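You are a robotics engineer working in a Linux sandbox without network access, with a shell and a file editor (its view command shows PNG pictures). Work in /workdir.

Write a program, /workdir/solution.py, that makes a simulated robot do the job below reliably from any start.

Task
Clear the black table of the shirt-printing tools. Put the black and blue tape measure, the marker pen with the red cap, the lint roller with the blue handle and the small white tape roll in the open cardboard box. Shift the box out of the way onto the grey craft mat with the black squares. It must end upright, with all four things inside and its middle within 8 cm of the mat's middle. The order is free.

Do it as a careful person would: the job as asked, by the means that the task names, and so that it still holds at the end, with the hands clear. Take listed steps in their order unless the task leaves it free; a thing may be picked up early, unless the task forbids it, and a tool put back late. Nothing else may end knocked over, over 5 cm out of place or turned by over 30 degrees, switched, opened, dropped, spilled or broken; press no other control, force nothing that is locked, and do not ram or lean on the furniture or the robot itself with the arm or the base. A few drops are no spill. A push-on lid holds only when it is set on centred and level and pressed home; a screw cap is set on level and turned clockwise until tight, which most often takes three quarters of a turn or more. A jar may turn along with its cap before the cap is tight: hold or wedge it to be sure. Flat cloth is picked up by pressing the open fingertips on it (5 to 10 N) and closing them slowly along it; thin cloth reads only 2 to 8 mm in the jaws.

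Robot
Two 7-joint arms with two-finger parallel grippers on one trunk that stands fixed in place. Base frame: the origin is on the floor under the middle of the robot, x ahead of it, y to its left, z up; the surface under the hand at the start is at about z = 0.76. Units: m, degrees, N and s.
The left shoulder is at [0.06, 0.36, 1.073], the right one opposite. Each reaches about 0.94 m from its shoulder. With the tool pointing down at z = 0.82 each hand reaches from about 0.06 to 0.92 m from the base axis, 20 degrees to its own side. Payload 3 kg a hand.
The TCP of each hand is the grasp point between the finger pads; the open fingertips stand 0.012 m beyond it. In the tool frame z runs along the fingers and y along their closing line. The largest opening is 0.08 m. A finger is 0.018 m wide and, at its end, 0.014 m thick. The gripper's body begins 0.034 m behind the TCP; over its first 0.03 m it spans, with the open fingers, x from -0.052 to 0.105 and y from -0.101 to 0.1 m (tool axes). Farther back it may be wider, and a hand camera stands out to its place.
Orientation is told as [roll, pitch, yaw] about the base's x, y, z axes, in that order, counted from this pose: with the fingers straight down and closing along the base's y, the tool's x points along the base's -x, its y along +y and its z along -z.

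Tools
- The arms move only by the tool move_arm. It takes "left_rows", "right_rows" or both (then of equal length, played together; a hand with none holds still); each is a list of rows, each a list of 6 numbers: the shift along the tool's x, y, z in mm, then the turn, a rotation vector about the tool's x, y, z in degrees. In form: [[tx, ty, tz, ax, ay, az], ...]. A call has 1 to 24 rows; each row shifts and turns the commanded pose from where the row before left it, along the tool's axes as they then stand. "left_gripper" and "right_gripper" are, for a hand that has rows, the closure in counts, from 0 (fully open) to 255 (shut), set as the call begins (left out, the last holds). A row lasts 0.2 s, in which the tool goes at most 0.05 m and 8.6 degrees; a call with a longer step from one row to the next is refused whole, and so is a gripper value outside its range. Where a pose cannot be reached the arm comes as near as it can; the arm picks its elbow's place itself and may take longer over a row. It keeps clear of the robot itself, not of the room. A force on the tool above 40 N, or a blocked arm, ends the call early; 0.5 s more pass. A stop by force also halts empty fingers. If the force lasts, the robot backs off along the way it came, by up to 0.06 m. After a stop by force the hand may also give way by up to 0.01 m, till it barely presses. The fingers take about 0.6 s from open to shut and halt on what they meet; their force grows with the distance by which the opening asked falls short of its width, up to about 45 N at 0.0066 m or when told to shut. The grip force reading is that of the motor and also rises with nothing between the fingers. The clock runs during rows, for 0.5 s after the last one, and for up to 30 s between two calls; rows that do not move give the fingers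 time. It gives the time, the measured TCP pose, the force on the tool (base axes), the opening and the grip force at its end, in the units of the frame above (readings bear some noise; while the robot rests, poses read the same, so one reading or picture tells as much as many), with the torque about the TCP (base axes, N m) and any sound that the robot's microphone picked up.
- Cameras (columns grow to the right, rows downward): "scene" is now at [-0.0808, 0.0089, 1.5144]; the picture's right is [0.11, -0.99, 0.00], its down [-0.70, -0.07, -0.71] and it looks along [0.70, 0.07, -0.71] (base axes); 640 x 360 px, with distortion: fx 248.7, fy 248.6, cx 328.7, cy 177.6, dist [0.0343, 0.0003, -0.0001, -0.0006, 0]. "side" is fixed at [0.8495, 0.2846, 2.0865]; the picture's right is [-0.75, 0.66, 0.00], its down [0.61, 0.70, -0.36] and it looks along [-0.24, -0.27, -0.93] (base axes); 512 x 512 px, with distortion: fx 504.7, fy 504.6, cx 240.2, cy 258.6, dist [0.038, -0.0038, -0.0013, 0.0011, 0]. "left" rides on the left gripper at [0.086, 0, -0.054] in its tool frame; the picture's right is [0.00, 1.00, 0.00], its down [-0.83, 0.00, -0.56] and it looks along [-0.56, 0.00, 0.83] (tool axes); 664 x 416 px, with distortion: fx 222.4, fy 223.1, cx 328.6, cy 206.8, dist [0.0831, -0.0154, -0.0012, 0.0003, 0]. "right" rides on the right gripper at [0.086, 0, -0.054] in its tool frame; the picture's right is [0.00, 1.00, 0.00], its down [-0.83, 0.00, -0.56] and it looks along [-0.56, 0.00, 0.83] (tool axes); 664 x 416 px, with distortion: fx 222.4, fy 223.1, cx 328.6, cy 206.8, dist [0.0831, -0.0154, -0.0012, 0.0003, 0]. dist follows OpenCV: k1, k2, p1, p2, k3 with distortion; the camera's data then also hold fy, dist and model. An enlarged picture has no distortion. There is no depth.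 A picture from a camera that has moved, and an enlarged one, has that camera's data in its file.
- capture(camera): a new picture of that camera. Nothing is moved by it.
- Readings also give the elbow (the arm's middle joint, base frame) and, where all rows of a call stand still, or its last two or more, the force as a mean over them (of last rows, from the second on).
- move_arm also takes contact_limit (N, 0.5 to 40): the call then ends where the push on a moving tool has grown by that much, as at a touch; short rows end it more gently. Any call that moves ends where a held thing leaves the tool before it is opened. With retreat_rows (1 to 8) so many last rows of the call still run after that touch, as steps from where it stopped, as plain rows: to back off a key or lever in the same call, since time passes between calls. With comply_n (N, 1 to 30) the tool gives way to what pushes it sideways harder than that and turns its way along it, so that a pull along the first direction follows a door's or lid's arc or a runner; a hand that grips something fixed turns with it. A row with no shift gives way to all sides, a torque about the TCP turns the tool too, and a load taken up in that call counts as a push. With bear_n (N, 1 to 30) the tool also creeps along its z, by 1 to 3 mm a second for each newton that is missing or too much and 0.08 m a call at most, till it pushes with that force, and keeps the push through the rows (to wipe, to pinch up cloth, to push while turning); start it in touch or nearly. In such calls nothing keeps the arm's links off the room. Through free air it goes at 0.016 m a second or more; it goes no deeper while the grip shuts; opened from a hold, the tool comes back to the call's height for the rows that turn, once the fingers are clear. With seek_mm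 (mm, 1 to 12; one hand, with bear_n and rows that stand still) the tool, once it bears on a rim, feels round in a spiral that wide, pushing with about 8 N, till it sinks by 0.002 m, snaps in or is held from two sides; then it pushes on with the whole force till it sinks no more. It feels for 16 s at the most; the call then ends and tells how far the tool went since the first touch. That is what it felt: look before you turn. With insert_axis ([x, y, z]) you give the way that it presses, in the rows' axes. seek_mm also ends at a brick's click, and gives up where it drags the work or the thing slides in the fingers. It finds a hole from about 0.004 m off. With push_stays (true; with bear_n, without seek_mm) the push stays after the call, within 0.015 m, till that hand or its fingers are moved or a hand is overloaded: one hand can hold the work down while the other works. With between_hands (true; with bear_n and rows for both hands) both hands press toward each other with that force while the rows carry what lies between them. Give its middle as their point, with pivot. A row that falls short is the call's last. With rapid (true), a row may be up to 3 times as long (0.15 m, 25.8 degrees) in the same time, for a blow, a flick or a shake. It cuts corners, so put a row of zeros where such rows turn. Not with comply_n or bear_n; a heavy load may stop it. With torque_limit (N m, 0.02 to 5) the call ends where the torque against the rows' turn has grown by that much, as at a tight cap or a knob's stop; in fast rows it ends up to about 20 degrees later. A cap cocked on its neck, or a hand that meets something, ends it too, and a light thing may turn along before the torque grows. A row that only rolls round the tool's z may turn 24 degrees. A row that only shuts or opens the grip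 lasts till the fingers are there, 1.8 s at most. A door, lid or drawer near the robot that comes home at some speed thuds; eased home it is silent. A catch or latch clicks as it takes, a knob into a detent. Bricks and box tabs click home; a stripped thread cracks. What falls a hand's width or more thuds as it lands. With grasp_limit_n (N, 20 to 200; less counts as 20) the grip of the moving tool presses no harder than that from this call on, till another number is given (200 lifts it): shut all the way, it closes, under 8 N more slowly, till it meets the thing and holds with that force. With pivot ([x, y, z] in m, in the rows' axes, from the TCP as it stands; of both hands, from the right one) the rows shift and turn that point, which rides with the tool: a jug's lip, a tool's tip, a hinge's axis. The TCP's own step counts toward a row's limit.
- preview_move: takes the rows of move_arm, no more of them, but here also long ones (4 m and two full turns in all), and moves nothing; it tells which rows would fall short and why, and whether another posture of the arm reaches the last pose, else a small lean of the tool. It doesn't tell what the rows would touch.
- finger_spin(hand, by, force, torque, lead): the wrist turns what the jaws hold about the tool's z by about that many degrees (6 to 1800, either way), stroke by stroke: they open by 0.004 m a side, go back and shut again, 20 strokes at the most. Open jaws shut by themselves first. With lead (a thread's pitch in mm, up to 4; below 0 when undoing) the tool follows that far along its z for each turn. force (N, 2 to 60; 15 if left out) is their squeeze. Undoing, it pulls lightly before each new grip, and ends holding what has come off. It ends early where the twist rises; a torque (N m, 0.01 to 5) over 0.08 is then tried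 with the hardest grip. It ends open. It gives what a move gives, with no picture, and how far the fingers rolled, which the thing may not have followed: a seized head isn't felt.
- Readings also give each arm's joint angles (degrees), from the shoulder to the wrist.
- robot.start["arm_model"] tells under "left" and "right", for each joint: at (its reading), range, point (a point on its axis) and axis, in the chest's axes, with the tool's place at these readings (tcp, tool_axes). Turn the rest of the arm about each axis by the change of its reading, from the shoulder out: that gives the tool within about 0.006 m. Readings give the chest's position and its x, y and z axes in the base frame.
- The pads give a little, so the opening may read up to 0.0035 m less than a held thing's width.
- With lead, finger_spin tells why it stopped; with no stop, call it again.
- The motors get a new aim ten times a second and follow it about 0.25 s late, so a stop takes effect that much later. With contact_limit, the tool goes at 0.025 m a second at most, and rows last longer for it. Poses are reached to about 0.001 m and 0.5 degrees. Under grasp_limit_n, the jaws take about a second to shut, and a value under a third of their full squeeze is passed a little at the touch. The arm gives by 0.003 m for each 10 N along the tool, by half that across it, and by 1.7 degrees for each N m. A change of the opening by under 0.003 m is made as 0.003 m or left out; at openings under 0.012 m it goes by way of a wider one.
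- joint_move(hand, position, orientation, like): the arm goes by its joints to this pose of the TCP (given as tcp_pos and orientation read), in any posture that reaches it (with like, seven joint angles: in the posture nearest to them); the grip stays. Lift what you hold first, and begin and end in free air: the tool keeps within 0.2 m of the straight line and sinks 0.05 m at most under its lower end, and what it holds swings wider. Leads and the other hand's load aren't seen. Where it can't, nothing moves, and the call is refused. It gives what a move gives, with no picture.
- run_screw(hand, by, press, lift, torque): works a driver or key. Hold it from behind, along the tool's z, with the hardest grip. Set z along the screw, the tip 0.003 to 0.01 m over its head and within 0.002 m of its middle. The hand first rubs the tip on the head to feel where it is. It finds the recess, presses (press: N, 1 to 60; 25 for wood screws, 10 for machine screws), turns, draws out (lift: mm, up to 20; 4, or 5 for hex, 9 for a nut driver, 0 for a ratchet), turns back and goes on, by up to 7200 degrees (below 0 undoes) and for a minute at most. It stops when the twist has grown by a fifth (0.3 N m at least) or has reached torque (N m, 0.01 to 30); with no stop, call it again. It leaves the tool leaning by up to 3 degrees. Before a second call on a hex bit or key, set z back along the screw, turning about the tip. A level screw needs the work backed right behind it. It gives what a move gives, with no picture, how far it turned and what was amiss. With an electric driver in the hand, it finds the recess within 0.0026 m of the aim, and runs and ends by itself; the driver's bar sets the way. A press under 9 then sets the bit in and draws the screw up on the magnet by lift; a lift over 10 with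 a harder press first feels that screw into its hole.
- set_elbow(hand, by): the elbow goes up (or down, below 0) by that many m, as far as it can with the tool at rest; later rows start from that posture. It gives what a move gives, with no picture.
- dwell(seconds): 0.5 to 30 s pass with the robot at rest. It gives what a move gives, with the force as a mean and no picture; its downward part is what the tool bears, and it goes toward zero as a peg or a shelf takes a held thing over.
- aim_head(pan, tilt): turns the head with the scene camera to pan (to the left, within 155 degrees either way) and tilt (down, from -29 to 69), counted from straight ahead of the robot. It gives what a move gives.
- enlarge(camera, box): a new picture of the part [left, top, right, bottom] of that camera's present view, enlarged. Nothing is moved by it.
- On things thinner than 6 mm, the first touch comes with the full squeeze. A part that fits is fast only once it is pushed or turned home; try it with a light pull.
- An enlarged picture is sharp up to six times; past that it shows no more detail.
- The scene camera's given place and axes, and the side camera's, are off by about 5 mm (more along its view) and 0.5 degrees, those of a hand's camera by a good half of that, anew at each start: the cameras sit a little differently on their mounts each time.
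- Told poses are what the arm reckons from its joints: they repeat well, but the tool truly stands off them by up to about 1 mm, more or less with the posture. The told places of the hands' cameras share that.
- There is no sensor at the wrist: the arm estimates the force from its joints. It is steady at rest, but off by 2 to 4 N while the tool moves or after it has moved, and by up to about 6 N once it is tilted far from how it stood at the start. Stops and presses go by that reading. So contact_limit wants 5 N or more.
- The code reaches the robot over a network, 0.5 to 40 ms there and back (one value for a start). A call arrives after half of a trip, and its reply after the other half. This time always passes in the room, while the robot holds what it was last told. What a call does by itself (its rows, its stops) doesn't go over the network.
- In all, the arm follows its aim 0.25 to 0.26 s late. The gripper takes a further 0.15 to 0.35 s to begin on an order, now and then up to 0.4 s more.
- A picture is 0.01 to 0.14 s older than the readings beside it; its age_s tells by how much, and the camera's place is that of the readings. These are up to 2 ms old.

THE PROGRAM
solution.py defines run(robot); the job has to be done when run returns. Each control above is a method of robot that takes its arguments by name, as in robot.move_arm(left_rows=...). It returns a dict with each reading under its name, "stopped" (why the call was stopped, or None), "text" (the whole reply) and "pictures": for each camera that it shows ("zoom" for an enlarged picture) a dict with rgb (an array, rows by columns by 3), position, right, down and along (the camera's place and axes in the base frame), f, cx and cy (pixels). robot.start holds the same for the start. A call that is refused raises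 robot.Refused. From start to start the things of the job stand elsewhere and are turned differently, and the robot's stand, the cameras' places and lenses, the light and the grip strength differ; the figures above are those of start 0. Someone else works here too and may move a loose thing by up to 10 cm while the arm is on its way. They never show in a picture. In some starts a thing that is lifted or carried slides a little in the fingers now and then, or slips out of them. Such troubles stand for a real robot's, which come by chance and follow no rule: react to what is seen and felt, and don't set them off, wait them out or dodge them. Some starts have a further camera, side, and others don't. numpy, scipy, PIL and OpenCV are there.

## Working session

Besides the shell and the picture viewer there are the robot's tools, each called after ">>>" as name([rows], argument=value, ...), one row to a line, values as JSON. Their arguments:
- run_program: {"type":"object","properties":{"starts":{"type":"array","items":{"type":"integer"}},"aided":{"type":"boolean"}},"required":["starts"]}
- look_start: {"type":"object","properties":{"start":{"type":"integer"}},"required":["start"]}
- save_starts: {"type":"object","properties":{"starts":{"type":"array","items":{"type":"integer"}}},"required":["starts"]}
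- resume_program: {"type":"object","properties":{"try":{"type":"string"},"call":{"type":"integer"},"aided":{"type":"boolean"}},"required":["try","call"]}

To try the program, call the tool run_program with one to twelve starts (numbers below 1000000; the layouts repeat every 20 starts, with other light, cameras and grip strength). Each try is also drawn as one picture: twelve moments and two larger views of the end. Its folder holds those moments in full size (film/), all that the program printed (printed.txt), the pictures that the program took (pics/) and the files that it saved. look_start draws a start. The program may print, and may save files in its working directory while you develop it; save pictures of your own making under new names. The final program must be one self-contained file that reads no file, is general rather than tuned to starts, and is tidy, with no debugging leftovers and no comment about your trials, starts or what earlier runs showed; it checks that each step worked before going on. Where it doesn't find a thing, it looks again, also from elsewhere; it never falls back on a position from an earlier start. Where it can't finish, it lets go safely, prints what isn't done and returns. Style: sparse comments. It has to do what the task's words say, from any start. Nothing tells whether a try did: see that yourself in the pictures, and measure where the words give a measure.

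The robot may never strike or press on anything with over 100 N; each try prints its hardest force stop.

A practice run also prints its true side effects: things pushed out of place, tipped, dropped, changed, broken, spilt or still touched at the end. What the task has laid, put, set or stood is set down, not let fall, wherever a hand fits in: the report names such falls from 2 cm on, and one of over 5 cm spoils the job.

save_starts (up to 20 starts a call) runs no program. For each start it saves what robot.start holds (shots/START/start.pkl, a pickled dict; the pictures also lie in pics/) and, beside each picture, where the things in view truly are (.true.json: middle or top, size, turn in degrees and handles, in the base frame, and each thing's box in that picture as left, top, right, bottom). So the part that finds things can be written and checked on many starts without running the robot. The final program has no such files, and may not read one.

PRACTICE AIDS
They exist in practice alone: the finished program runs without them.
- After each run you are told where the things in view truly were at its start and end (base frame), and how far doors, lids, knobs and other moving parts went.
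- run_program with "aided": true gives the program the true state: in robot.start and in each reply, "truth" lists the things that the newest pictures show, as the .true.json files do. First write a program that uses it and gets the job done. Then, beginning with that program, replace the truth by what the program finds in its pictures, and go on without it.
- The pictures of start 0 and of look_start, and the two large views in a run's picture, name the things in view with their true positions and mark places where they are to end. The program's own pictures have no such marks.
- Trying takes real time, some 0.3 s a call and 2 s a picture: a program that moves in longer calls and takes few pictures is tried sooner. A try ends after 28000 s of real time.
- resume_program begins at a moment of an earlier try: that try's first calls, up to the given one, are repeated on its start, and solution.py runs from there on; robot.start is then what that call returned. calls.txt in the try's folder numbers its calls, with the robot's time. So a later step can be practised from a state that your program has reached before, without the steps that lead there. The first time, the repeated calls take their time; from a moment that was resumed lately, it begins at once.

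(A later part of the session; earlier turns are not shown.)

```bash
cd /workdir; cat dev/p3_job.py
```

```text
# ---------------------------------------------------------------- arms

class Arm:
    def __init__(self, robot, name, side):
        self.robot, self.name, self.side = robot, name, side
        model = robot.start['arm_model'][name]
        self.shoulder = np.array(model['point'][0]) + robot.start['chest position']
        self.pos, self.angles = np.zeros(3), np.zeros(3)
        self.load = None
        self.read(robot.start)
        self.aim_at_reading()

    def read(self, reply):
        self.read_pos = np.array(reply[self.name + '_tcp_pos'])
        self.read_angles = np.array(reply[self.name + '_orientation'])
        self.width = reply[self.name + '_grip_width']

    def aim_at_reading(self):
        self.pos = self.read_pos
        self.angles = self.angles + wrap(self.read_angles - self.angles)

    @property
    def yaw(self):
        return self.angles[2]

    @property
    def frame(self):
        return Pose(self.read_pos, rotation(*self.read_angles))

    def reach_at(self, z):
        wrist_rise = z + 0.207 - self.shoulder[2]
        return REACH - 0.72 + np.sqrt(max(0.72 ** 2 - wrist_rise ** 2, 0))

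    def reaches(self, point):
        return 0.17 < flat_distance(point, self.shoulder) < self.reach_at(point[2])

    def within_reach(self, point):
        offset = (point - self.shoulder)[:2]
        offset *= min(1, self.reach_at(point[2]) / np.linalg.norm(offset))
        return at_height(self.shoulder[:2] + offset, point[2])

    def wrist_yaw(self, point, yaw):
        """The same yaw, counted as the wrist's range allows it at that point, or None."""
        bearing = np.degrees(np.arctan2(point[1] - self.shoulder[1], point[0] - self.shoulder[0]))
        middle = bearing - 45 * self.side
        turn = wrap(yaw - middle)
        return middle + turn if abs(turn) < 145 else None

    def send(self, rows, **options):
        reply = self.robot.move_arm(**{self.name + '_rows': rows}, **options)
        self.read(reply)
        return not reply['stopped']

    def move(self, pos=None, yaw=None, pitch=0.0, step=0.04, touch=None, opening=None):
        """A straight move; False if it was stopped or fell short."""
        goal = self.pos if pos is None else np.array(pos, float)
        angles = np.array([0.0, pitch, self.yaw if yaw is None else yaw])
        count = int(np.ceil(max(np.linalg.norm(goal - self.pos) / step, np.linalg.norm(angles - self.angles) / 8, 1)))
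        points, turns = np.linspace(self.pos, goal, count + 1), np.linspace(self.angles, angles, count + 1)
        axes = [rotation(*turn) @ TOOL_DOWN for turn in turns]
        rows = [np.r_[1000 * axes[i].T @ (points[i + 1] - points[i]),
                      Rotation.from_matrix(axes[i].T @ axes[i + 1]).as_rotvec(degrees=True)].tolist()
                for i in range(count)]
        options = {} if touch is None else {'contact_limit': touch}
        if opening is not None:
            options[self.name + '_gripper'] = self.counts(opening)
        for first in range(0, count, 24):
            last = min(first + 24, count)
            free = self.send(rows[first:last], **options)
            self.pos, self.angles = points[last], turns[last]
            off = np.linalg.norm(self.read_pos - self.pos), np.abs(wrap(self.read_angles - self.angles)).max()
            if not free or off[0] > 0.005 or off[1] > 2.5:
                self.aim_at_reading()
                return False
        return True

    def to_height(self, z, **options):
        return self.move(at_height(self.pos, z), **options)

    def travel(self, goal, yaw=None, pitch=0.0, opening=None):
        if self.pos[2] < TRAVEL_Z - 0.02 and not self.to_height(TRAVEL_Z):
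            return False
        return self.move(goal, yaw, pitch, opening=opening)

    @staticmethod
    def counts(opening):
        return int(round(255 * np.clip(1 - opening / FULL_OPENING, 0, 1)))

    def grip(self, opening):
        self.send([[0.0] * 6], **{self.name + '_gripper': self.counts(opening)})
        if opening > 0 and self.width < min(opening, FULL_OPENING) - 0.004:
            self.send([[0.0] * 6] * 3)

    def park(self):
        home = np.array([0.36, 0.42 * self.side, 1.14])
        if np.linalg.norm(self.pos - home) > 0.02:
            self.travel(home, 0.0)


class Load:
    """A thing in the hand, with its pose in the hand's frame."""

    def __init__(self, name, pose, width):
        self.name, self.pose, self.width = name, pose, width


# ---------------------------------------------------------------- the job

ROLLER_ANGLE = 46.5
# The hand's angle to the box and its share of the play, across and along, for each thing's usual place.
USUAL_PLACE = {RING: (-30, (1, 1)), MARKER: (0, (1, -1)), ROLLER: (-ROLLER_ANGLE, (0, 1)), MEASURE: (180, (-1, -1))}
# The flat things are then pushed to the box's ends, between these shares.
SWEEP = {RING: ((-1, -1), (1, 1)), MARKER: ((-1, 1), (-1, -1))}
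# Hand, TCP, yaw and pitch of the views over the table.
FIRST_VIEWS = [('left', (0.42, 0.26, 1.08), 0, 25), ('right', (0.42, -0.24, 1.08), 0, 25)]
FURTHER_VIEWS = [('left', (0.33, 0.03, 1.05), 0, 10), ('left', (0.55, 0.36, 1.08), -150, 0),
                 ('right', (0.5, -0.3, 1.1), 60, 0), ('left', (0.66, 0.3, 1.12), -40, 0),
                 ('right', (0.33, -0.45, 1.08), -30, 10), ('left', (0.35, 0.4, 1.05), 30, 10)]
BOX_GRIP_DEPTH = 0.024


class Job:
    def __init__(self, robot):
        self.robot = robot
        self.arms = {'left': Arm(robot, 'left', 1), 'right': Arm(robot, 'right', -1)}
        self.mat = self.box = None
        self.loose = {}
        self.packed = {}

    # ---- looking

    def use(self, arm):
        for other in self.arms.values():
            if other is not arm:
                other.park()
        return arm

    def look(self, arm):
        return self.take_view(arm)

    def view_from(self, hand, position, yaw, pitch):
        arm = self.use(self.arms[hand])
        arm.travel(position, yaw, pitch, opening=None if arm.load else FULL_OPENING)
        return self.look(arm)

    def note_things(self, view, names):
        """Updates the named things that this view shows; gives the names of those."""
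        seen = self.see_things(view, names)
        for name, pose in seen.items():
            local = self.box.inverse() @ pose if self.box else None
            if local and np.all(np.abs(local.p[:2]) < BOX_INNER) and local.p[2] < BOX_HEIGHT:
                self.packed[name] = local
                self.loose.pop(name, None)
            else:
                self.loose[name] = pose
                self.packed.pop(name, None)
        return set(seen)

    def search(self, names, views):
        missing = set(names)
        for name in names:
            self.loose.pop(name, None)
        for where in views:
            if missing:
                missing -= self.note_things(self.view_from(*where), ORDER)
        return missing

    def find_mat(self):
        for where in (('left', (0.62, 0.14, 1.15), 0, 0), ('right', (0.6, -0.1, 1.2), 20, 0),
                      ('left', (0.55, 0.35, 1.25), -20, 0)):
            view = self.view_from(*where)
            self.box = self.box or self.see_box_anywhere(view)
            self.mat = self.see_mat(view)
            if self.mat is not None:
                return
        raise GiveUp('the mat was not found')

    def free_arm_for(self, point):
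        free = [arm for arm in self.arms.values() if not arm.load]
        return min(free, key=lambda arm: flat_distance(point, arm.shoulder) - 0.1 * arm.side)

    def find_box(self, tilted=False):
        """Measures the box from above, after a search if it is not where it was."""
        for where in [None] + FIRST_VIEWS + FURTHER_VIEWS:
            if where:
                self.box = self.see_box_anywhere(self.view_from(*where)) or self.box
            for _ in range(3 if self.box else 0):
                arm = self.use(self.free_arm_for(self.box.p))
                above = arm.within_reach(at_height(self.box.p - [0.07, 0, 0], 1.1))
                arm.travel(above, -180 * arm.side, 14, opening=FULL_OPENING)
                view = self.look(arm)
                box = self.see_box(view, self.box, tilted)
                if box is None:
                    break
                moved, self.box = flat_distance(box.p, self.box.p), box
                if moved < 0.04:
                    return view
        raise GiveUp('the box was not found')

    # ---- the box

    def wall_grasp(self, arm):
        tcp = self.box.apply([-BOX_WALL[0] - 0.001, 0, BOX_HEIGHT - BOX_GRIP_DEPTH])
        return tcp, self.box.yaw - 90 * arm.side

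    def carry_box(self, goal):
        """Takes the box by its near wall and sets it down square at the goal, or as near as the arm reaches."""
        arm = self.use(self.free_arm_for(self.box.p))
        tcp, yaw = self.wall_grasp(arm)
        if not arm.travel(at_height(tcp, TRAVEL_Z), yaw, opening=0.07) or not arm.to_height(tcp[2] + 0.05):
            return
        self.look(arm)
        if arm.move(tcp, step=0.005, touch=10):
            arm.grip(0)
            if 0.006 < arm.width < 0.022:
                rest = RIM - BOX_GRIP_DEPTH + 0.001
                end = arm.within_reach(at_height(goal - [BOX_WALL[0] + 0.004, 0], rest + 0.03))
                self.lift_and_carry(arm, end, rest)
            arm.grip(0.07)
            self.box = Pose.level(at_height(arm.pos, TABLE), arm.yaw + 90 * arm.side) @ Pose.level([0.1, 0, 0], 0)
        arm.to_height(TRAVEL_Z)

    def lift_and_carry(self, arm, end, rest):
        ahead = np.array([end[0], arm.pos[1], 0])
        high = rest + 0.035
        if arm.to_height(high, step=0.01) and arm.width > 0.006:
            (arm.move(at_height(ahead, high), step=0.02)
             and arm.move(at_height(end, high), -90 * arm.side, step=0.02))
        self.look(arm)
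        if arm.width > 0.006:
            arm.to_height(rest, step=0.003, touch=8)

    def bring_box(self, goal, tolerance):
        for _ in range(5):
            self.carry_box(goal)
            self.find_box(tilted=True)
            if flat_distance(self.box.p, goal) < tolerance:
                return
        raise GiveUp('the box could not be shifted')

    def loading_spot(self):
        return np.array([self.mat[0] - MAT_HALF_DEPTH - 0.04, np.clip(self.mat[1], -0.04, 0.04)])

    # ---- picking up

    def plan_grasp(self, name, arm=None, yaw=None):
        pose = self.loose[name]
        arm = arm or min(self.arms.values(), key=lambda a: flat_distance(pose.p, a.shoulder) - 0.08 * a.side)
        obstacles = [columns(other, where) for other, where in self.loose.items() if other != name]
        obstacles.append(box_columns(self.box))
        best = None
        for grasp in grasps(name, pose):
            grasp.yaw = arm.wrist_yaw(grasp.tcp, grasp.yaw)
            if grasp.yaw is None or not arm.reaches(at_height(grasp.tcp, TRAVEL_Z)):
                continue
            grasp.gap = clearance(hand_columns(grasp.opening), Pose.level(grasp.tcp, grasp.yaw), obstacles)
            turn = abs(grasp.yaw + 30 * arm.side) / 2e4 if yaw is None else abs(grasp.yaw - yaw) / 2e3
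            grasp.cost += turn - 8 * min(grasp.gap, 0.012)
            if grasp.gap > -0.001 and (best is None or grasp.cost < best.cost):
                best = grasp
        return arm, best

    def sight_grasp(self, arm, name):
        """Looks afresh at the thing under the hand and plans anew; None if it is gone or hemmed in."""
        if name not in self.note_things(self.look(arm), list(self.loose)):
            del self.loose[name]
        return self.plan_grasp(name, arm, arm.yaw)[1] if name in self.loose else None

    def pick(self, name, arm, grasp):
        self.use(arm)
        aside = [Pose.level(grasp.tcp, grasp.yaw).apply([0, y, 0]) for y in (-0.08, 0.08)]
        arm.travel(at_height(min(aside, key=lambda p: flat_distance(p, arm.shoulder + [0.4, 0, 0])), TRAVEL_Z), grasp.yaw, opening=FULL_OPENING)
        grasp = self.sight_grasp(arm, name)
        if grasp is None:
            return False
        hover = grasp.tcp[2] + 0.07
        if not (arm.move(at_height(grasp.tcp, TRAVEL_Z), grasp.yaw, opening=grasp.opening) and arm.to_height(hover, step=0.03)):
            return False
        grasp = self.sight_grasp(arm, name)
        if grasp is None or flat_distance(grasp.tcp, arm.pos) > 0.02 or abs(grasp.yaw - arm.yaw) > 20:
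            return False
        if not arm.move(at_height(grasp.tcp, hover), grasp.yaw, opening=grasp.opening):
            return False
        if not arm.move(grasp.tcp, step=0.005, touch=10):
            return False
        in_hand = arm.frame.inverse() @ self.loose.pop(name)
        arm.grip(0)
        if abs(arm.width - grasp.width) > 0.007:
            arm.grip(grasp.opening)
            return False
        in_hand.p[1] = 0
        arm.load = Load(name, in_hand, arm.width)
        arm.to_height(TRAVEL_Z, step=0.025)
        return self.still_held(arm)

    @staticmethod
    def still_held(arm):
        if arm.width < arm.load.width / 2:
            arm.load = None
        return arm.load is not None

    # ---- packing

    def plan_place(self, arm):
        """The hand's angle to the box and the TCP's spot in it that leave the load most room."""
        name, held = arm.load.name, arm.load.pose
        load = columns(name, held, -1)
        moving = np.vstack([hand_columns(arm.load.width + 0.008), load])
        z = FLOOR - TABLE - min(load[:, 3].min(), -0.012)
        obstacles = [columns(other, pose) for other, pose in self.packed.items()]
        usual_angle, usual_share = USUAL_PLACE[name]
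        angles = (-ROLLER_ANGLE, ROLLER_ANGLE) if name == ROLLER else (-30, -15, 0, 15, 30)
        best = None
        for angle in (a + flip for a in angles for flip in (0, 180)):
            room = Room(moving, angle)
            yaw = arm.wrist_yaw(self.box.p, self.box.yaw + angle)
            if yaw is None or room.play.min() < -0.002:
                continue
            for share in itertools.product((-1, 0, 1), repeat=2):
                spot = at_height(room.spot(share), z)
                if not all(arm.reaches(at_height(self.box.apply(at_height(xy, 0)), TRAVEL_Z)) for xy in (spot, room.middle)):
                    continue
                usual = (angle, share) == (usual_angle, usual_share)
                worth = min(clearance(moving, Pose.level(spot, angle), obstacles), 0.008)
                worth += 0.008 * usual + 0.1 * min(room.play.min(), 0.008)
                if best is None or worth > best[0]:
                    best = worth, angle, yaw, room, spot, usual
        return best and best[1:]

    def in_box(self, xy, z):
        return at_height(self.box.apply(at_height(xy, 0)), z)

    def lower_into_box(self, arm, angle, yaw, room, spot):
        if arm.load.name == ROLLER:
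            # The roller passes the rim more lengthwise than the hand behind it can.
            entry = yaw + np.sign(wrap(angle, 180)) * 12
            if not (arm.move(self.in_box(room.middle, RIM + 0.05), entry)
                    and arm.to_height(RIM - 0.022, step=0.005, touch=8) and arm.move(yaw=yaw)):
                return False
        elif not arm.move(self.in_box(room.middle, RIM + 0.06), yaw):
            return False
        if not (arm.to_height(RIM - 0.05, step=0.005, touch=8) and arm.move(self.in_box(spot, RIM - 0.05), step=0.01)):
            return False
        rest = TABLE + spot[2] + 0.001
        arm.to_height(rest, step=0.004, touch=8)
        return arm.pos[2] < rest + 0.02

    def sweep(self, arm, angle, start, end):
        """Pushes a flat thing to the box's end with the back of a finger, to leave the middle free."""
        room = Room(hand_columns(0), angle)
        over, low = FLOOR + 0.04, FLOOR + 0.0165
        if (arm.to_height(over) and arm.move(self.in_box(room.spot(start), over), step=0.01, opening=0)):
            arm.grip(0)
            if arm.to_height(low, step=0.004, touch=8) and arm.move(self.in_box(room.spot(end), low), step=0.005, touch=12):
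                arm.grip(0.07)

    def stow(self, arm):
        name = arm.load.name
        for _ in range(5):
            place = self.plan_place(arm)
            if place is None:
                raise GiveUp('no place in the box')
            angle, yaw, room, spot, usual = place
            arm.travel(arm.within_reach(self.in_box(room.middle, BOX_VIEW_Z)), yaw)
            if not self.still_held(arm):
                return
            box = self.see_box(self.look(arm), self.box, False)
            self.box = box
            angle, yaw, room, spot, usual = self.plan_place(arm)
            lowered = self.lower_into_box(arm, angle, yaw, room, spot)
            if lowered and self.still_held(arm):
                self.packed[name] = self.box.inverse() @ arm.frame @ arm.load.pose
                arm.grip(arm.load.width + 0.012)
                arm.load = None
                if usual and name in SWEEP:
                    self.sweep(arm, angle, *SWEEP[name])
            if arm.pos[2] < RIM - 0.045:
                arm.to_height(RIM - 0.05, step=0.015)
                arm.move(self.in_box(room.middle, RIM - 0.05), step=0.01)
            arm.to_height(TRAVEL_Z, step=0.025)
            if arm.load is None or not self.still_held(arm):
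                arm.move(arm.within_reach(at_height(arm.pos, BOX_VIEW_Z)), opening=FULL_OPENING)
                view = self.look(arm)
                self.box = self.see_box(view, self.box, False) or self.box
                self.note_things(view, ORDER)
                return
        raise GiveUp('could not stow')

    def pack(self):
        for _ in range(16):
            todo = [name for name in ORDER if name not in self.packed]
            if not todo:
                return
            missing = self.search([name for name in todo if name not in self.loose], FIRST_VIEWS + FURTHER_VIEWS)
            for name in todo:
                if name in self.loose:
                    arm, grasp = self.plan_grasp(name)
                    if grasp:
                        if self.pick(name, arm, grasp):
                            self.stow(arm)
                        break
            else:
                raise GiveUp('stuck')

    def do(self):
        self.find_mat()
        self.find_box(tilted=True)
        self.bring_box(self.loading_spot(), 0.03)
        for where in FIRST_VIEWS:
            self.note_things(self.view_from(*where), ORDER)
        self.pack()
        self.find_box()
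        self.bring_box(self.mat, 0.05)
        for arm in self.arms.values():
            arm.park()


def run(robot):
    try:
        Job(robot).do()
    except GiveUp as reason:
        print('Not done:', reason)
```

```bash
cd /workdir; cat dev/hook_truth.py; cat dev/build.sh; cat dev/mont.py
```

```text
# ======== dev hooks
import json
LOG=[]
def _take_view(self, arm):
    r=self.robot.capture(camera=arm.name)
    T={t['name']:t for t in r['truth'] if 'size' in t and 'yaw' in t}
    LOG.append(dict(hand=arm.name,tcp=arm.read_pos.tolist(),rpy=arm.read_angles.tolist(),width=arm.width,load=arm.load and [arm.load.name,arm.load.pose.p.tolist(),arm.load.pose.R.tolist()],truth=T))
    json.dump(LOG,open('log.json','w'))
    return T
def _things(self,T,names):
    out={}
    for n in names:
        if n in T:
            t=T[n]; R=rotation(yaw=t['yaw'])
            if n==MEASURE and t['foot_top_z'][1]-t['foot_top_z'][0]<0.045: R=R@rotation(roll=90)
            out[n]=Pose(t['centre'],R)
    return out
def _box(self,T,*a):
    t=T.get('open cardboard box')
    if not t: return None
    yaw=wrap(t['yaw']+90,180)
    R=rotation(pitch=t['tilt'] if t['tilt']>1 else 0,yaw=yaw)
    return Pose(np.array(t['centre'])+R@[0.003,0.002,-0.08],R)
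Job.take_view=_take_view; Job.see_things=_things; Job.see_box=_box; Job.see_box_anywhere=_box
Job.see_mat=lambda self,T: np.array(T['craft mat']['centre'][:2])
_send=Arm.send
def send(self,rows,**o):
    reply=self.robot.move_arm(**{self.name+'_rows':rows},**o); self.read(reply)
    import inspect
    who=[f.function for f in inspect.stack()[1:5] if f.function not in('move','to_height','travel')][0]
    LOGF.write(f"{reply['clock']} {who} {self.name} {len(rows)} {o} {self.read_pos} {self.read_angles} w={self.width} F={reply[self.name+'_wrist_force']} {reply['stopped']}\n"); LOGF.flush()
    if reply['stopped'] or 'sound' in reply['text']: print(reply['clock'],who,self.read_pos,self.width,(reply['stopped'] or '')[:110],[l for l in reply['text'].split('\n') if 'sound' in l])
    return not reply['stopped']
Arm.send=send
LOGF=open('moves.txt','w')
#!/bin/bash
cd /workdir; cat dev/p1_geo.py dev/p2_see.py dev/p3_job.py "$@" > solution.py; python3 -m py_compile solution.py && wc -l solution.py
import sys,cv2,numpy as np
out=sys.argv[1]; cols=int(sys.argv[2]); fs=sys.argv[3:]
import os
W=int(os.environ.get('W',664));H=int(W*416/664)
ims=[]
for f in fs:
    im=cv2.imread(f); k=min(W/im.shape[1],H/im.shape[0]); im=cv2.resize(im,None,fx=k,fy=k,interpolation=cv2.INTER_AREA if k<1 else cv2.INTER_CUBIC)
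    c=np.zeros((H,W,3),np.uint8); c[:im.shape[0],:im.shape[1]]=im[:H,:W]
    cv2.putText(c,'/'.join(f.split('/')[-3:]).replace('pics/','').replace('.png',''),(3,14),0,0.45,(0,255,0),1); ims.append(c)
while len(ims)%cols: ims.append(np.zeros((H,W,3),np.uint8))
cv2.imwrite(out,np.vstack([np.hstack(ims[i:i+cols]) for i in range(0,len(ims),cols)]))
```

```bash
cd /workdir; sed -n 1,200p runs/007_start2/moves.txt | cut -c1-220 | head -90
```

```text
2.5 park right 10 {} [ 0.3595 -0.4195  1.1397] [ 0.1 -0.1  0.1] w=0.08 F=[1.3, 0.4, -0.9] None
4.1 view_from left 5 {'left_gripper': 0} [0.6204 0.1404 1.1499] [0.1 0.1 0. ] w=0.08 F=[-1.7, 2.1, 0.4] None
9.2 find_box left 23 {'left_gripper': 0} [0.4204 0.0098 1.0998] [ -0.2  13.9 179.9] w=0.08 F=[-0.2, 0.4, -0.3] None
12.1 carry_box left 12 {'left_gripper': 32} [0.3946 0.0101 1.0094] [  0.1   0.1 -89.7] w=0.07 F=[-1.9, 2.0, 1.8] None
13.0 carry_box left 2 {} [0.3935 0.0098 0.946 ] [  0.1   0.2 -90. ] w=0.07 F=[-0.9, 2.4, 2.1] None
15.7 carry_box left 11 {'contact_limit': 10} [0.3941 0.0103 0.8956] [  0.1   0.2 -90. ] w=0.07 F=[-1.0, 1.9, 2.3] None
17.2 grip left 1 {'left_gripper': 255} [0.3941 0.0103 0.8957] [  0.1   0.2 -90. ] w=0.0 F=[-1.0, 2.0, 2.3] None
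18.5 grip left 1 {'left_gripper': 32} [0.3941 0.0103 0.8957] [  0.1   0.2 -90. ] w=0.0698 F=[-1.0, 2.0, 2.2] None
19.6 carry_box left 3 {} [0.3936 0.0106 1.0103] [  0.1   0.1 -90. ] w=0.0698 F=[-0.6, 1.4, 1.0] None
22.5 find_box left 12 {'left_gripper': 0} [0.4242 0.0103 1.1006] [-1.000e-01  1.400e+01  1.797e+02] w=0.0798 F=[-1.9, 4.0, -3.0] None
23.5 find_box left 2 {'left_gripper': 0} [ 0.346  -0.0046  1.0997] [-1.00e-01  1.42e+01  1.80e+02] w=0.0798 F=[-1.7, 2.2, -1.8] None
26.5 carry_box left 12 {'left_gripper': 32} [ 0.3206 -0.0024  1.0102] [  0.   -0.2 -90.8] w=0.0698 F=[-1.4, 0.7, -0.7] None
27.4 carry_box left 2 {} [ 0.32   -0.0028  0.9465] [  0.   -0.1 -90.9] w=0.0698 F=[0.1, 2.3, 0.3] None
30.1 carry_box left 11 {'contact_limit': 10} [ 0.3206 -0.0029  0.8965] [  0.   -0.1 -90.9] w=0.0698 F=[-1.4, 1.2, 1.0] None
31.6 grip left 1 {'left_gripper': 255} [ 0.3205 -0.0029  0.8965] [ -0.3  -0.1 -90.9] w=0.0144 F=[-2.5, 0.7, 0.9] None
33.1 lift_and_carry left 4 {} [ 0.3202 -0.0027  0.933 ] [  0.    0.  -90.9] w=0.0143 F=[-1.1, 2.2, -2.0] None
35.6 lift_and_carry left 10 {} [ 0.5192 -0.0029  0.9323] [  0.    0.  -90.9] w=0.0143 F=[-2.8, 1.4, 1.9] None
36.7 lift_and_carry left 3 {} [0.5195 0.0404 0.933 ] [  0.2   0.  -90. ] w=0.0143 F=[-0.5, 1.5, 0.0] None
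39.7 lift_and_carry left 12 {'contact_limit': 8} [0.5197 0.0405 0.8974] [ -0.1   0.  -90. ] w=0.0143 F=[-1.5, 2.3, 0.7] None
41.0 grip left 1 {'left_gripper': 32} [0.5199 0.0404 0.8974] [ -0.2   0.  -90. ] w=0.0705 F=[-0.7, 3.6, 0.9] None
42.1 carry_box left 3 {} [0.5192 0.0405 1.0107] [ -0.2  -0.1 -90. ] w=0.0705 F=[1.0, 1.1, 1.5] None
45.0 find_box left 12 {'left_gripper': 0} [0.5493 0.0401 1.1005] [ -0.3  14.1 179.7] w=0.08 F=[-0.7, 4.6, -1.0] None
50.1 view_from left 23 {'left_gripper': 0} [0.4205 0.2598 1.0816] [ 0.3 25.   0.4] w=0.08 F=[0.7, 0.5, 3.0] None
51.6 park left 5 {} [0.3604 0.4202 1.1414] [-0.1 -0.1 -0.1] w=0.08 F=[-0.7, 1.2, 0.8] None
53.9 view_from right 5 {'right_gripper': 0} [ 0.4195 -0.2408  1.081 ] [ 0.  24.9 -0.1] w=0.08 F=[-0.7, -1.8, -0.3] None
56.2 park right 5 {} [ 0.3603 -0.4195  1.1403] [0.2 0.  0.2] w=0.08 F=[0.5, -0.9, -1.9] None
57.5 pick left 4 {'left_gripper': 0} [0.3087 0.3944 1.0113] [  0.2   0.1 -30. ] w=0.08 F=[-0.3, 1.6, -0.1] None
59.0 pick left 2 {'left_gripper': 0} [0.269  0.3256 1.011 ] [  0.3   0.1 -30. ] w=0.08 F=[-1.9, 2.7, -2.1] None
59.8 pick left 6 {} [0.2705 0.3246 0.9973] [  0.2   0.1 -30.1] w=0.08 F=[-2.1, 1.9, 0.1] None
60.9 pick left 3 {'left_gripper': 0} [0.3073 0.3953 1.0096] [ -0.2   0.  -30.1] w=0.08 F=[-2.2, 1.2, 0.1] None
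61.8 pick left 2 {'left_gripper': 0} [0.2676 0.3248 1.01  ] [  0.    0.  -29.9] w=0.08 F=[0.2, 2.6, 0.8] None
62.5 pick left 6 {} [0.2682 0.3249 0.9978] [ -0.3   0.1 -30. ] w=0.08 F=[-3.5, 2.9, 2.4] None
63.7 pick left 3 {'left_gripper': 0} [0.3077 0.3948 1.0103] [ -0.4   0.1 -30. ] w=0.08 F=[-0.7, 0.1, 0.9] None
64.6 pick left 2 {'left_gripper': 0} [0.2678 0.3254 1.01  ] [  0.2   0.1 -29.8] w=0.08 F=[0.3, 2.9, 0.5] None
65.3 pick left 6 {} [0.2697 0.3242 0.997 ] [  0.1   0.2 -30. ] w=0.08 F=[0.8, 1.5, 0.5] None
66.4 pick left 3 {'left_gripper': 0} [0.3071 0.3957 1.0096] [ -0.4   0.2 -29.9] w=0.08 F=[-0.5, 1.1, 0.5] None
67.4 pick left 2 {'left_gripper': 0} [0.2676 0.326  1.0099] [  0.    0.1 -29.8] w=0.08 F=[-0.1, 2.7, -0.6] None
68.1 pick left 6 {} [0.2686 0.3247 0.9984] [ -0.2   0.2 -30. ] w=0.08 F=[-1.8, 0.0, 1.6] None
69.2 pick left 3 {'left_gripper': 0} [0.3071 0.3953 1.0096] [ -0.3   0.2 -29.9] w=0.08 F=[0.5, -0.4, -0.5] None
70.1 pick left 2 {'left_gripper': 0} [0.268  0.3262 1.0092] [  0.2   0.1 -29.7] w=0.08 F=[-0.7, 3.1, 0.1] None
71.0 pick left 6 {} [0.2689 0.3251 0.9974] [  0.    0.1 -29.9] w=0.08 F=[0.9, 1.6, 2.5] None
72.1 pick left 3 {'left_gripper': 0} [0.3084 0.3956 1.0098] [ -0.2   0.1 -29.8] w=0.08 F=[-0.7, 2.2, 0.3] None
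73.1 pick left 2 {'left_gripper': 0} [0.2683 0.3254 1.0106] [  0.2   0.1 -29.7] w=0.08 F=[-0.6, 3.0, -0.9] None
73.8 pick left 6 {} [0.2689 0.3247 0.9971] [ -0.1   0.2 -29.9] w=0.08 F=[-0.6, 5.1, 2.1] None
74.9 pick left 3 {'left_gripper': 0} [0.3073 0.3947 1.0099] [ -0.2   0.1 -29.8] w=0.08 F=[-2.1, 2.6, 0.4] None
75.8 pick left 2 {'left_gripper': 0} [0.2683 0.3258 1.0101] [  0.2   0.  -29.7] w=0.08 F=[0.4, 1.1, 0.6] None
76.5 pick left 6 {} [0.2698 0.325  0.9972] [  0.    0.1 -29.9] w=0.08 F=[-1.9, 0.7, 2.8] None
77.8 pick left 3 {'left_gripper': 0} [0.3081 0.3953 1.0092] [ -0.5   0.1 -30.4] w=0.08 F=[-0.1, 2.1, 0.7] None
78.9 pick left 2 {'left_gripper': 0} [0.267  0.3254 1.0097] [  0.    0.  -30.2] w=0.08 F=[-0.5, 2.9, 1.9] None
79.6 pick left 6 {} [0.2687 0.3246 0.9983] [ -0.1   0.1 -30.3] w=0.08 F=[0.3, -0.1, 0.3] None
80.7 pick left 3 {'left_gripper': 0} [0.307  0.3957 1.0088] [ -0.5   0.1 -29.8] w=0.08 F=[-2.6, 2.5, 0.3] None
81.7 pick left 2 {'left_gripper': 0} [0.2679 0.3263 1.0095] [ -0.2   0.1 -29.7] w=0.08 F=[1.3, 1.3, -0.5] None
82.4 pick left 6 {} [0.2689 0.3253 0.9979] [ -0.3   0.1 -29.8] w=0.08 F=[-1.1, 0.0, -0.2] None
83.5 pick left 3 {'left_gripper': 0} [0.308  0.3954 1.0093] [ -0.2   0.4 -29.9] w=0.08 F=[-2.0, 2.3, 1.5] None
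84.4 pick left 2 {'left_gripper': 0} [0.2681 0.3256 1.0099] [  0.2   0.3 -29.8] w=0.08 F=[-1.1, 3.4, 1.8] None
85.2 pick left 6 {} [0.269  0.3249 0.9982] [  0.    0.4 -29.9] w=0.08 F=[-1.0, 2.0, -0.5] None
86.3 pick left 3 {'left_gripper': 0} [0.3074 0.3945 1.0094] [ -0.1   0.  -29.9] w=0.08 F=[-1.3, -1.0, 1.0] None
87.2 pick left 2 {'left_gripper': 0} [0.2675 0.3253 1.0087] [  0.3   0.  -29.8] w=0.08 F=[-0.6, 3.9, 0.1] None
87.9 pick left 6 {} [0.2691 0.3252 0.9986] [  0.   0. -30.] w=0.08 F=[-0.9, 0.5, 0.3] None
89.0 pick left 3 {'left_gripper': 0} [0.3069 0.3945 1.0101] [ -0.1   0.  -29.9] w=0.08 F=[0.8, 2.0, -0.7] None
90.0 pick left 2 {'left_gripper': 0} [0.267  0.3255 1.01  ] [  0.2   0.  -29.8] w=0.08 F=[0.0, 3.4, 1.0] None
90.7 pick left 6 {} [0.2682 0.3241 0.9983] [ -0.2   0.3 -30.1] w=0.08 F=[-1.9, 0.2, 2.2] None
91.8 pick left 3 {'left_gripper': 0} [0.308  0.3949 1.01  ] [ -0.2  -0.1 -30.1] w=0.08 F=[-0.7, 1.2, 1.1] None
92.8 pick left 2 {'left_gripper': 0} [0.2681 0.3264 1.0092] [  0.2  -0.1 -30. ] w=0.08 F=[-1.4, 2.9, 0.2] None
93.5 pick left 6 {} [0.2695 0.3254 0.9984] [  0.    0.  -30.2] w=0.08 F=[-0.9, 0.7, -0.8] None
94.4 pick left 2 {'left_gripper': 0} [0.3071 0.3948 1.0094] [ -0.2  -0.1 -30.1] w=0.08 F=[-2.2, 0.8, 0.1] None
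95.3 pick left 2 {'left_gripper': 0} [0.2679 0.3249 1.0094] [  0.2   0.2 -29.8] w=0.08 F=[1.4, 3.0, 1.6] None
96.1 pick left 6 {} [0.2686 0.3247 0.9976] [  0.    0.3 -30. ] w=0.08 F=[-2.0, 2.8, 3.3] None
97.2 pick left 3 {'left_gripper': 0} [0.3084 0.3947 1.0093] [ -0.3  -0.2 -30. ] w=0.08 F=[-2.9, 1.6, 0.8] None
98.1 pick left 2 {'left_gripper': 0} [0.2686 0.3255 1.0096] [  0.1  -0.2 -29.9] w=0.08 F=[-1.7, 3.5, 0.6] None
98.8 pick left 6 {} [0.2695 0.3248 0.9976] [ -0.2  -0.1 -30. ] w=0.08 F=[0.1, 1.6, 2.7] None
100.0 pick left 3 {'left_gripper': 0} [0.307  0.3954 1.0099] [ -0.3  -0.1 -30. ] w=0.08 F=[-1.1, 2.1, 1.1] None
100.9 pick left 2 {'left_gripper': 0} [0.2676 0.3251 1.0097] [  0.2   0.2 -30. ] w=0.08 F=[-1.6, 3.5, 1.8] None
101.6 pick left 6 {} [0.269  0.3248 0.9974] [ -0.1   0.2 -30.1] w=0.08 F=[0.3, 1.7, 1.2] None
105.9 find_box left 19 {'left_gripper': 0} [0.55   0.0422 1.0999] [ -0.2  13.8 179.9] w=0.08 F=[-3.1, 1.9, 0.3] None
108.8 carry_box left 12 {'left_gripper': 32} [0.5235 0.0427 1.009 ] [  0.   -0.1 -89.6] w=0.07 F=[-1.4, 3.1, 1.8] None
109.7 carry_box left 2 {} [0.5236 0.0437 0.9461] [ -0.2   0.  -89.7] w=0.07 F=[-0.8, 1.3, 0.2] None
112.5 carry_box left 11 {'contact_limit': 10} [0.5238 0.0428 0.8965] [ -0.1   0.1 -89.7] w=0.07 F=[-1.1, 1.2, 1.6] None
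113.8 grip left 1 {'left_gripper': 255} [0.5237 0.0427 0.8965] [ -0.2   0.  -89.8] w=0.0145 F=[-1.6, 1.1, 1.9] None
115.1 lift_and_carry left 4 {} [0.5234 0.0429 0.9315] [ -0.4   0.  -89.7] w=0.0145 F=[-0.2, 1.2, -1.4] None
118.2 lift_and_carry left 13 {} [0.7773 0.0453 0.9316] [ -0.4   0.3 -89.7] w=0.0067 F=[-2.8, 1.6, 2.3] None
118.9 lift_and_carry left 1 {} [0.7774 0.0493 0.9318] [ -0.3   0.1 -89.8] w=0.0067 F=[-2.1, 2.3, 2.7] None
120.1 lift_and_carry left 12 {'contact_limit': 8} [0.7775 0.0498 0.9318] [ -0.3   0.1 -89.8] w=0.0067 F=[-1.6, 3.0, 0.2] stopped in row 3 (left hand): the force on the tool changed by as much as was asked; the commanded 
121.6 grip left 1 {'left_gripper': 32} [0.7774 0.0485 0.9317] [ -0.4   0.1 -89.8] w=0.0704 F=[-1.8, 4.3, 0.4] None
122.5 carry_box left 2 {} [0.7773 0.049  1.0098] [  0.1   0.2 -89.8] w=0.0704 F=[0.0, 2.0, -0.2] None
125.4 find_box left 12 {'left_gripper': 0} [0.7486 0.0741 1.0995] [  0.3  14.2 179.9] w=0.08 F=[-1.7, 2.7, 0.4] None
130.5 park left 23 {} [0.3587 0.4192 1.1384] [-0.2 -0.4  0.1] w=0.08 F=[1.1, -0.2, 0.3] None
```

```bash
cd /workdir; sed -n 1,200p runs/007_start5/moves.txt | cut -c1-220 | head -70; for s in 1 2 3 4 5 6; do ls runs/007_start$s/pics | wc -l; done
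```

```text
3.7 park right 12 {} [ 0.3601 -0.4192  1.14  ] [ 0.   0.1 -0.1] w=0.08 F=[-1.3, 0.8, 2.0] None
6.5 view_from left 11 {'left_gripper': 0} [0.6201 0.1395 1.15  ] [0.1 0.1 0. ] w=0.08 F=[-0.8, 0.5, 0.8] None
11.6 find_box left 23 {'left_gripper': 0} [0.4703 0.1602 1.0994] [  0.3  14.  179.7] w=0.08 F=[0.6, -0.2, -0.9] None
14.6 carry_box left 12 {'left_gripper': 32} [0.4439 0.1598 1.0093] [ -0.1  -0.1 -89.8] w=0.0699 F=[-1.0, 0.0, 0.0] None
15.5 carry_box left 2 {} [0.4441 0.1602 0.9453] [ -0.1   0.  -89.9] w=0.0699 F=[-0.7, 0.4, 1.5] None
18.3 carry_box left 11 {'contact_limit': 10} [0.444  0.16   0.8963] [ -0.1   0.  -89.9] w=0.0699 F=[-0.7, 0.1, -0.2] None
19.8 grip left 1 {'left_gripper': 255} [0.4437 0.1599 0.8961] [ -0.4   0.  -89.9] w=0.0144 F=[-1.1, -0.1, -0.3] None
21.1 lift_and_carry left 4 {} [0.4434 0.1601 0.9322] [ -0.3   0.  -89.9] w=0.0144 F=[-0.4, -0.3, -1.4] None
23.1 lift_and_carry left 7 {} [0.5696 0.1609 0.9317] [ -0.3   0.  -89.9] w=0.0144 F=[-1.7, 0.6, -0.6] None
25.1 lift_and_carry left 7 {} [0.5693 0.04   0.932 ] [  0.   -0.2 -89.9] w=0.0144 F=[-0.8, 0.0, -1.7] None
28.1 lift_and_carry left 12 {'contact_limit': 8} [0.5692 0.0407 0.8971] [  0.1  -0.2 -89.9] w=0.0144 F=[0.0, -0.8, 0.6] None
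29.6 grip left 1 {'left_gripper': 32} [0.5693 0.0405 0.8974] [ -0.1  -0.2 -90. ] w=0.0703 F=[-0.4, -1.1, 1.7] None
30.8 carry_box left 3 {} [0.5692 0.0411 1.0101] [ -0.1  -0.2 -90. ] w=0.0703 F=[-1.2, 1.2, -0.5] None
33.7 find_box left 12 {'left_gripper': 0} [0.5998 0.0405 1.0999] [  0.   14.  179.8] w=0.08 F=[1.1, -0.7, 0.6] None
38.9 view_from left 23 {'left_gripper': 0} [0.4203 0.2605 1.0808] [-0.2 25.   0.3] w=0.08 F=[-0.5, -0.2, 0.9] None
40.4 park left 5 {} [0.361  0.42   1.1403] [-0.3 -0.1 -0.2] w=0.08 F=[-1.5, 0.3, -0.3] None
42.7 view_from right 5 {'right_gripper': 0} [ 0.4193 -0.2401  1.0805] [ 0.  24.9 -0.1] w=0.08 F=[-1.6, 0.2, 0.6] None
44.4 park right 5 {} [ 0.359  -0.4203  1.1408] [0.1 0.  0. ] w=0.08 F=[-2.2, 0.8, 1.8] None
46.6 pick left 8 {'left_gripper': 0} [0.3917 0.5043 1.0108] [ -0.1  -0.2 -60.1] w=0.08 F=[-0.5, -0.9, 0.9] None
47.7 pick left 2 {'left_gripper': 0} [0.3228 0.4646 1.0107] [  0.   -0.1 -59.8] w=0.08 F=[-0.2, 1.3, 1.2] None
49.6 pick left 6 {} [0.3227 0.465  0.8438] [ -0.1  -0.1 -59.8] w=0.08 F=[-1.7, -0.7, 0.1] None
50.4 pick left 1 {'left_gripper': 0} [0.3226 0.4648 0.8439] [ -0.1  -0.1 -59.8] w=0.08 F=[-1.5, -0.6, -0.2] None
52.3 pick left 15 {'contact_limit': 10} [0.323  0.4644 0.8172] [ -0.1  -0.1 -59.9] w=0.08 F=[-1.7, 0.1, -1.4] None
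53.9 pick left 5 {} [0.3219 0.4645 1.0096] [  0.1   0.  -59.8] w=0.08 F=[-0.4, 0.6, -0.2] None
54.9 pick left 2 {'left_gripper': 0} [0.3912 0.5034 1.0102] [ -0.1   0.3 -60.4] w=0.08 F=[-1.5, -0.9, 0.9] None
55.8 pick left 2 {'left_gripper': 0} [0.3215 0.4634 1.0094] [  0.4   0.4 -60.3] w=0.08 F=[0.5, 0.1, 1.4] None
57.6 pick left 6 {} [0.3218 0.4643 0.8436] [  0.1   0.3 -60.3] w=0.08 F=[-1.1, 0.5, 0.2] None
58.4 pick left 1 {'left_gripper': 0} [0.3218 0.4643 0.8436] [  0.1   0.3 -60.3] w=0.08 F=[-1.0, 0.7, 0.2] None
60.1 pick left 15 {'contact_limit': 10} [0.3221 0.464  0.8204] [  0.1   0.3 -60.4] w=0.08 F=[-0.1, -0.2, 0.4] None
61.8 pick left 5 {} [0.3214 0.4644 1.0099] [  0.   -0.2 -60.3] w=0.08 F=[-0.6, 0.3, 0.4] None
62.7 pick left 2 {'left_gripper': 0} [0.3905 0.5052 1.0097] [ -0.2  -0.2 -59.9] w=0.08 F=[0.6, -0.1, 0.0] None
63.7 pick left 2 {'left_gripper': 0} [0.3218 0.4653 1.0092] [  0.2  -0.1 -59.8] w=0.08 F=[-0.5, 0.8, 1.0] None
65.4 pick left 6 {} [0.3217 0.4644 0.8438] [  0.   -0.2 -59.8] w=0.08 F=[-0.5, 0.6, 0.1] None
66.2 pick left 1 {'left_gripper': 0} [0.3218 0.4644 0.8437] [  0.   -0.2 -59.9] w=0.08 F=[-0.4, 0.3, 0.1] None
68.0 pick left 15 {'contact_limit': 10} [0.3219 0.4651 0.8207] [  0.   -0.2 -59.8] w=0.08 F=[-0.3, 1.0, 1.1] None
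69.5 pick left 5 {} [0.3209 0.4647 1.0098] [  0.1  -0.2 -59.9] w=0.08 F=[-1.8, -0.8, -0.3] None
70.5 pick left 2 {'left_gripper': 0} [0.391  0.5035 1.0105] [  0.1   0.2 -59.9] w=0.08 F=[-0.8, 0.1, 2.0] None
71.4 pick left 2 {'left_gripper': 0} [0.3219 0.4635 1.0094] [  0.5   0.2 -59.9] w=0.08 F=[-1.4, 1.3, 0.6] None
73.2 pick left 6 {} [0.322  0.4639 0.8434] [  0.3   0.2 -59.9] w=0.08 F=[-0.4, 0.0, 0.9] None
73.9 pick left 1 {'left_gripper': 0} [0.3221 0.4638 0.8434] [  0.3   0.2 -59.9] w=0.08 F=[-0.4, 0.1, 0.9] None
75.7 pick left 15 {'contact_limit': 10} [0.3226 0.4638 0.8206] [  0.3   0.2 -59.9] w=0.08 F=[0.0, -0.2, 1.6] None
77.2 pick left 5 {} [0.3221 0.4645 1.0099] [ -0.1  -0.3 -59.8] w=0.08 F=[-0.7, 0.7, 0.0] None
78.2 pick left 2 {'left_gripper': 0} [0.3909 0.5051 1.0095] [ -0.4  -0.3 -59.8] w=0.08 F=[-0.1, 0.4, -0.4] None
79.2 pick left 2 {'left_gripper': 0} [0.3213 0.4644 1.0095] [  0.1   0.  -59.8] w=0.08 F=[0.3, 0.4, 0.2] None
80.9 pick left 6 {} [0.3212 0.4642 0.8436] [ -0.2  -0.1 -59.8] w=0.08 F=[-1.1, 1.0, 0.8] None
81.7 pick left 1 {'left_gripper': 0} [0.3214 0.4639 0.8435] [ -0.2  -0.1 -59.8] w=0.08 F=[-0.4, 0.4, 0.3] None
83.4 pick left 15 {'contact_limit': 10} [0.3216 0.4639 0.8193] [ -0.2  -0.1 -59.8] w=0.08 F=[-1.4, 1.0, -0.9] None
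85.0 pick left 5 {} [0.3209 0.4643 1.0106] [ -0.1   0.  -59.8] w=0.08 F=[-0.3, -0.8, 0.4] None
86.1 pick left 3 {'left_gripper': 0} [0.3912 0.5039 1.0101] [  0.    0.2 -60.4] w=0.08 F=[-1.3, 2.0, -0.6] None
87.1 pick left 2 {'left_gripper': 0} [0.3216 0.4643 1.0103] [  0.4   0.3 -60.4] w=0.08 F=[-1.9, 0.4, 0.2] None
88.8 pick left 6 {} [0.3219 0.4638 0.8447] [  0.   -0.1 -60.2] w=0.08 F=[0.0, -0.2, 0.1] None
89.6 pick left 1 {'left_gripper': 0} [0.3218 0.464  0.8447] [  0.   -0.1 -60.2] w=0.08 F=[-0.1, -0.2, -0.7] None
91.3 pick left 15 {'contact_limit': 10} [0.3222 0.4641 0.8194] [  0.   -0.1 -60.2] w=0.08 F=[-0.4, 0.4, -0.1] None
92.9 pick left 5 {} [0.3214 0.4636 1.0101] [  0.    0.1 -60.2] w=0.08 F=[-0.1, -0.1, -0.2] None
93.8 pick left 2 {'left_gripper': 0} [0.3914 0.5045 1.0099] [ -0.3   0.1 -60.2] w=0.08 F=[-1.6, 0.7, 0.2] None
94.8 pick left 2 {'left_gripper': 0} [0.3221 0.4636 1.0097] [  0.2   0.2 -60.2] w=0.08 F=[0.4, 0.5, 1.3] None
96.5 pick left 6 {} [0.3217 0.464  0.844 ] [ -0.1   0.1 -60.2] w=0.08 F=[-0.8, 0.3, 1.0] None
97.3 pick left 1 {'left_gripper': 0} [0.3218 0.464  0.8437] [ -0.1   0.1 -60.2] w=0.08 F=[-0.8, 0.3, 0.9] None
99.1 pick left 15 {'contact_limit': 10} [0.3214 0.464  0.8195] [ -0.1   0.1 -60.2] w=0.08 F=[0.0, 0.5, -0.1] None
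100.6 pick left 5 {} [0.3202 0.4639 1.0099] [  0.    0.1 -60.1] w=0.08 F=[1.0, 0.4, 0.0] None
101.8 pick left 3 {'left_gripper': 0} [0.3908 0.5042 1.0104] [  0.    0.1 -60.2] w=0.08 F=[-1.1, 0.1, 1.5] None
102.7 pick left 2 {'left_gripper': 0} [0.3219 0.4641 1.0102] [  0.3   0.1 -59.6] w=0.08 F=[-0.5, 0.7, 0.2] None
104.5 pick left 6 {} [0.3219 0.4646 0.844 ] [  0.1   0.  -59.6] w=0.08 F=[-1.3, 0.3, 2.0] None
105.3 pick left 1 {'left_gripper': 0} [0.322  0.4644 0.8441] [  0.1   0.  -59.7] w=0.08 F=[-1.2, 0.2, 2.0] None
107.0 pick left 15 {'contact_limit': 10} [0.3224 0.4643 0.8203] [  0.1   0.1 -59.7] w=0.08 F=[-1.0, -0.4, 0.3] None
108.6 pick left 5 {} [0.3213 0.4648 1.0095] [  0.2   0.1 -59.6] w=0.08 F=[-0.1, 1.0, -1.2] None
109.5 pick left 2 {'left_gripper': 0} [0.3914 0.5044 1.0101] [ -0.2   0.  -60.3] w=0.08 F=[-1.0, -0.2, 1.7] None
110.5 pick left 2 {'left_gripper': 0} [0.3219 0.4645 1.0096] [  0.2   0.1 -60.2] w=0.08 F=[-0.3, -0.4, 0.6] None
112.2 pick left 6 {} [0.3217 0.4641 0.8438] [  0.    0.  -60.2] w=0.08 F=[-0.5, -0.2, 1.1] None
113.0 pick left 1 {'left_gripper': 0} [0.3218 0.4639 0.8433] [  0.    0.  -60.2] w=0.08 F=[-0.2, -0.2, 1.0] None
70
68
68
62
102
76
```

```bash
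cd /workdir; cat dev/base.py; python3 -c "
import pickle,numpy as np
s=pickle.load(open('shots/0/start.pkl','rb'))
print(s.keys())
import pprint; pprint.pprint(s['arm_model'],width=200)
"; grep -n "pick" -m3 runs/007_start2/calls.txt; sed -n 30,45p runs/007_start2/calls.txt | cut -c1-300
```

```text
import numpy as np, cv2, pickle, json, time
from scipy.spatial.transform import Rotation as Rot
R0=np.diag([-1.,1.,-1.])
def rpy(r,p,y): return Rot.from_euler('xyz',[r,p,y],degrees=True).as_matrix()@R0
def pose(rd,h): return np.array(rd[h+'_tcp_pos']), rpy(*rd[h+'_orientation'])
def rows_to(p0,Ra,p1,Rb,step=0.04,ang=7.0,n=None):
    rv=Rot.from_matrix(Ra.T@Rb).as_rotvec()
    if n is None: n=int(max(1,np.ceil(np.linalg.norm(p1-p0)/step),np.ceil(np.degrees(np.linalg.norm(rv))/ang)))
    out=[];R=Ra
    for i in range(n):
        out.append(list(map(float,np.r_[R.T@(p1-p0)/n*1000,np.degrees(rv/n)])))
        R=R@Rot.from_rotvec(rv/n).as_matrix()
    return out
class B:
    def __init__(s,robot): s.r=robot; s.rd=robot.start
    def go(s,h,p,R=None,grip=None,step=0.04,**k):
        p0,Ra=pose(s.rd,h)
        rows=rows_to(p0,Ra,np.array(p,float),Ra if R is None else R,step)
        for i in range(0,len(rows),24):
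            a={h+'_rows':rows[i:i+24]}
            if grip is not None: a[h+'_gripper']=grip
            s.rd=s.r.move_arm(**a,**k)
            if s.rd['stopped']: print('STOP',s.rd['stopped']); break
        return s.rd
dict_keys(['stopped', 'text', 'clock', 'left_tcp_pos', 'left_orientation', 'left_wrist_force', 'left_moment', 'left_grip_width', 'left_grip_force', 'left_joint angles', 'left_elbow', 'right_tcp_pos', 'right_orientation', 'right_wrist_force', 'right_moment', 'right_grip_width', 'right_grip_force', 'right_joint angles', 'right_elbow', 'chest position', 'chest axes', 'head pan, tilt', 'pictures', 'arm_model'])
{'left': {'at': [2.57, -28.43, 3.35, 123.49, 1.61, 84.89, 5.37],
          'axis': [[0.0, 0.0, -1.0], [0.0448, 0.999, 0.0], [0.4756, -0.0213, -0.8794], [0.096, 0.995, 0.0278], [-0.9917, 0.0932, 0.0889], [0.0935, 0.9956, -0.0002], [-0.0001, 0.0003, 1.0]],
          'point': [[0.06, 0.36, 0.0], [0.06, 0.36, 0.0], [-0.0903, 0.3667, 0.2779], [-0.0182, 0.3587, 0.3171], [0.3697, 0.3199, 0.3651], [0.3697, 0.3199, 0.3651], [0.4574, 0.3117, 0.2581]],
          'range': [[-164.0, 164.0], [-99.0, 99.0], [-164.0, 164.0], [6.0, 174.0], [-164.0, 164.0], [-33.0, 179.0], [-209.0, 119.0]],
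          'slides': [False, False, False, False, False, False, False],
          'tcp': [0.4574, 0.3116, 0.1581],
          'tool_axes': [[-1.0, 0.0, -0.0001], [0.0, 1.0, -0.0003], [0.0001, -0.0003, -1.0]]},
 'right': {'at': [11.53, 2.16, 5.09, 99.33, -0.18, 78.59, 16.71],
           'axis': [[0.0, 0.0, 1.0], [-0.1999, 0.9798, 0.0], [0.037, 0.0075, 0.9993], [-0.286, 0.9582, 0.0033], [0.9389, 0.2809, -0.1991], [-0.2866, 0.958, 0.0002], [-0.0013, -0.0001, -1.0]],
           'point': [[0.06, -0.36, 0.0], [0.06, -0.36, 0.0], [0.0717, -0.3576, 0.3158], [0.1507, -0.334, 0.3127], [0.527, -0.2217, 0.3171], [0.527, -0.2217, 0.3171], [0.6112, -0.1965, 0.21]],
           'range': [[-164.0, 164.0], [-99.0, 99.0], [-164.0, 164.0], [6.0, 174.0], [-164.0, 164.0], [-33.0, 179.0], [-209.0, 119.0]],
           'slides': [False, False, False, False, False, False, False],
           'tcp': [0.611, -0.1965, 0.11],
           'tool_axes': [[-1.0, 0.0009, 0.0013], [0.0009, 1.0, -0.0001], [-0.0013, -0.0001, -1.0]]}}
30 45.0 s capture
31 50.1 s move_arm
32 50.1 s capture
33 51.6 s move_arm
34 53.9 s move_arm
35 53.9 s capture
36 56.2 s move_arm
37 57.5 s move_arm
38 57.5 s capture
39 59.0 s move_arm
40 59.8 s move_arm
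41 60.9 s move_arm
42 60.9 s capture
43 61.8 s move_arm
44 62.5 s move_arm
45 63.7 s move_arm
```

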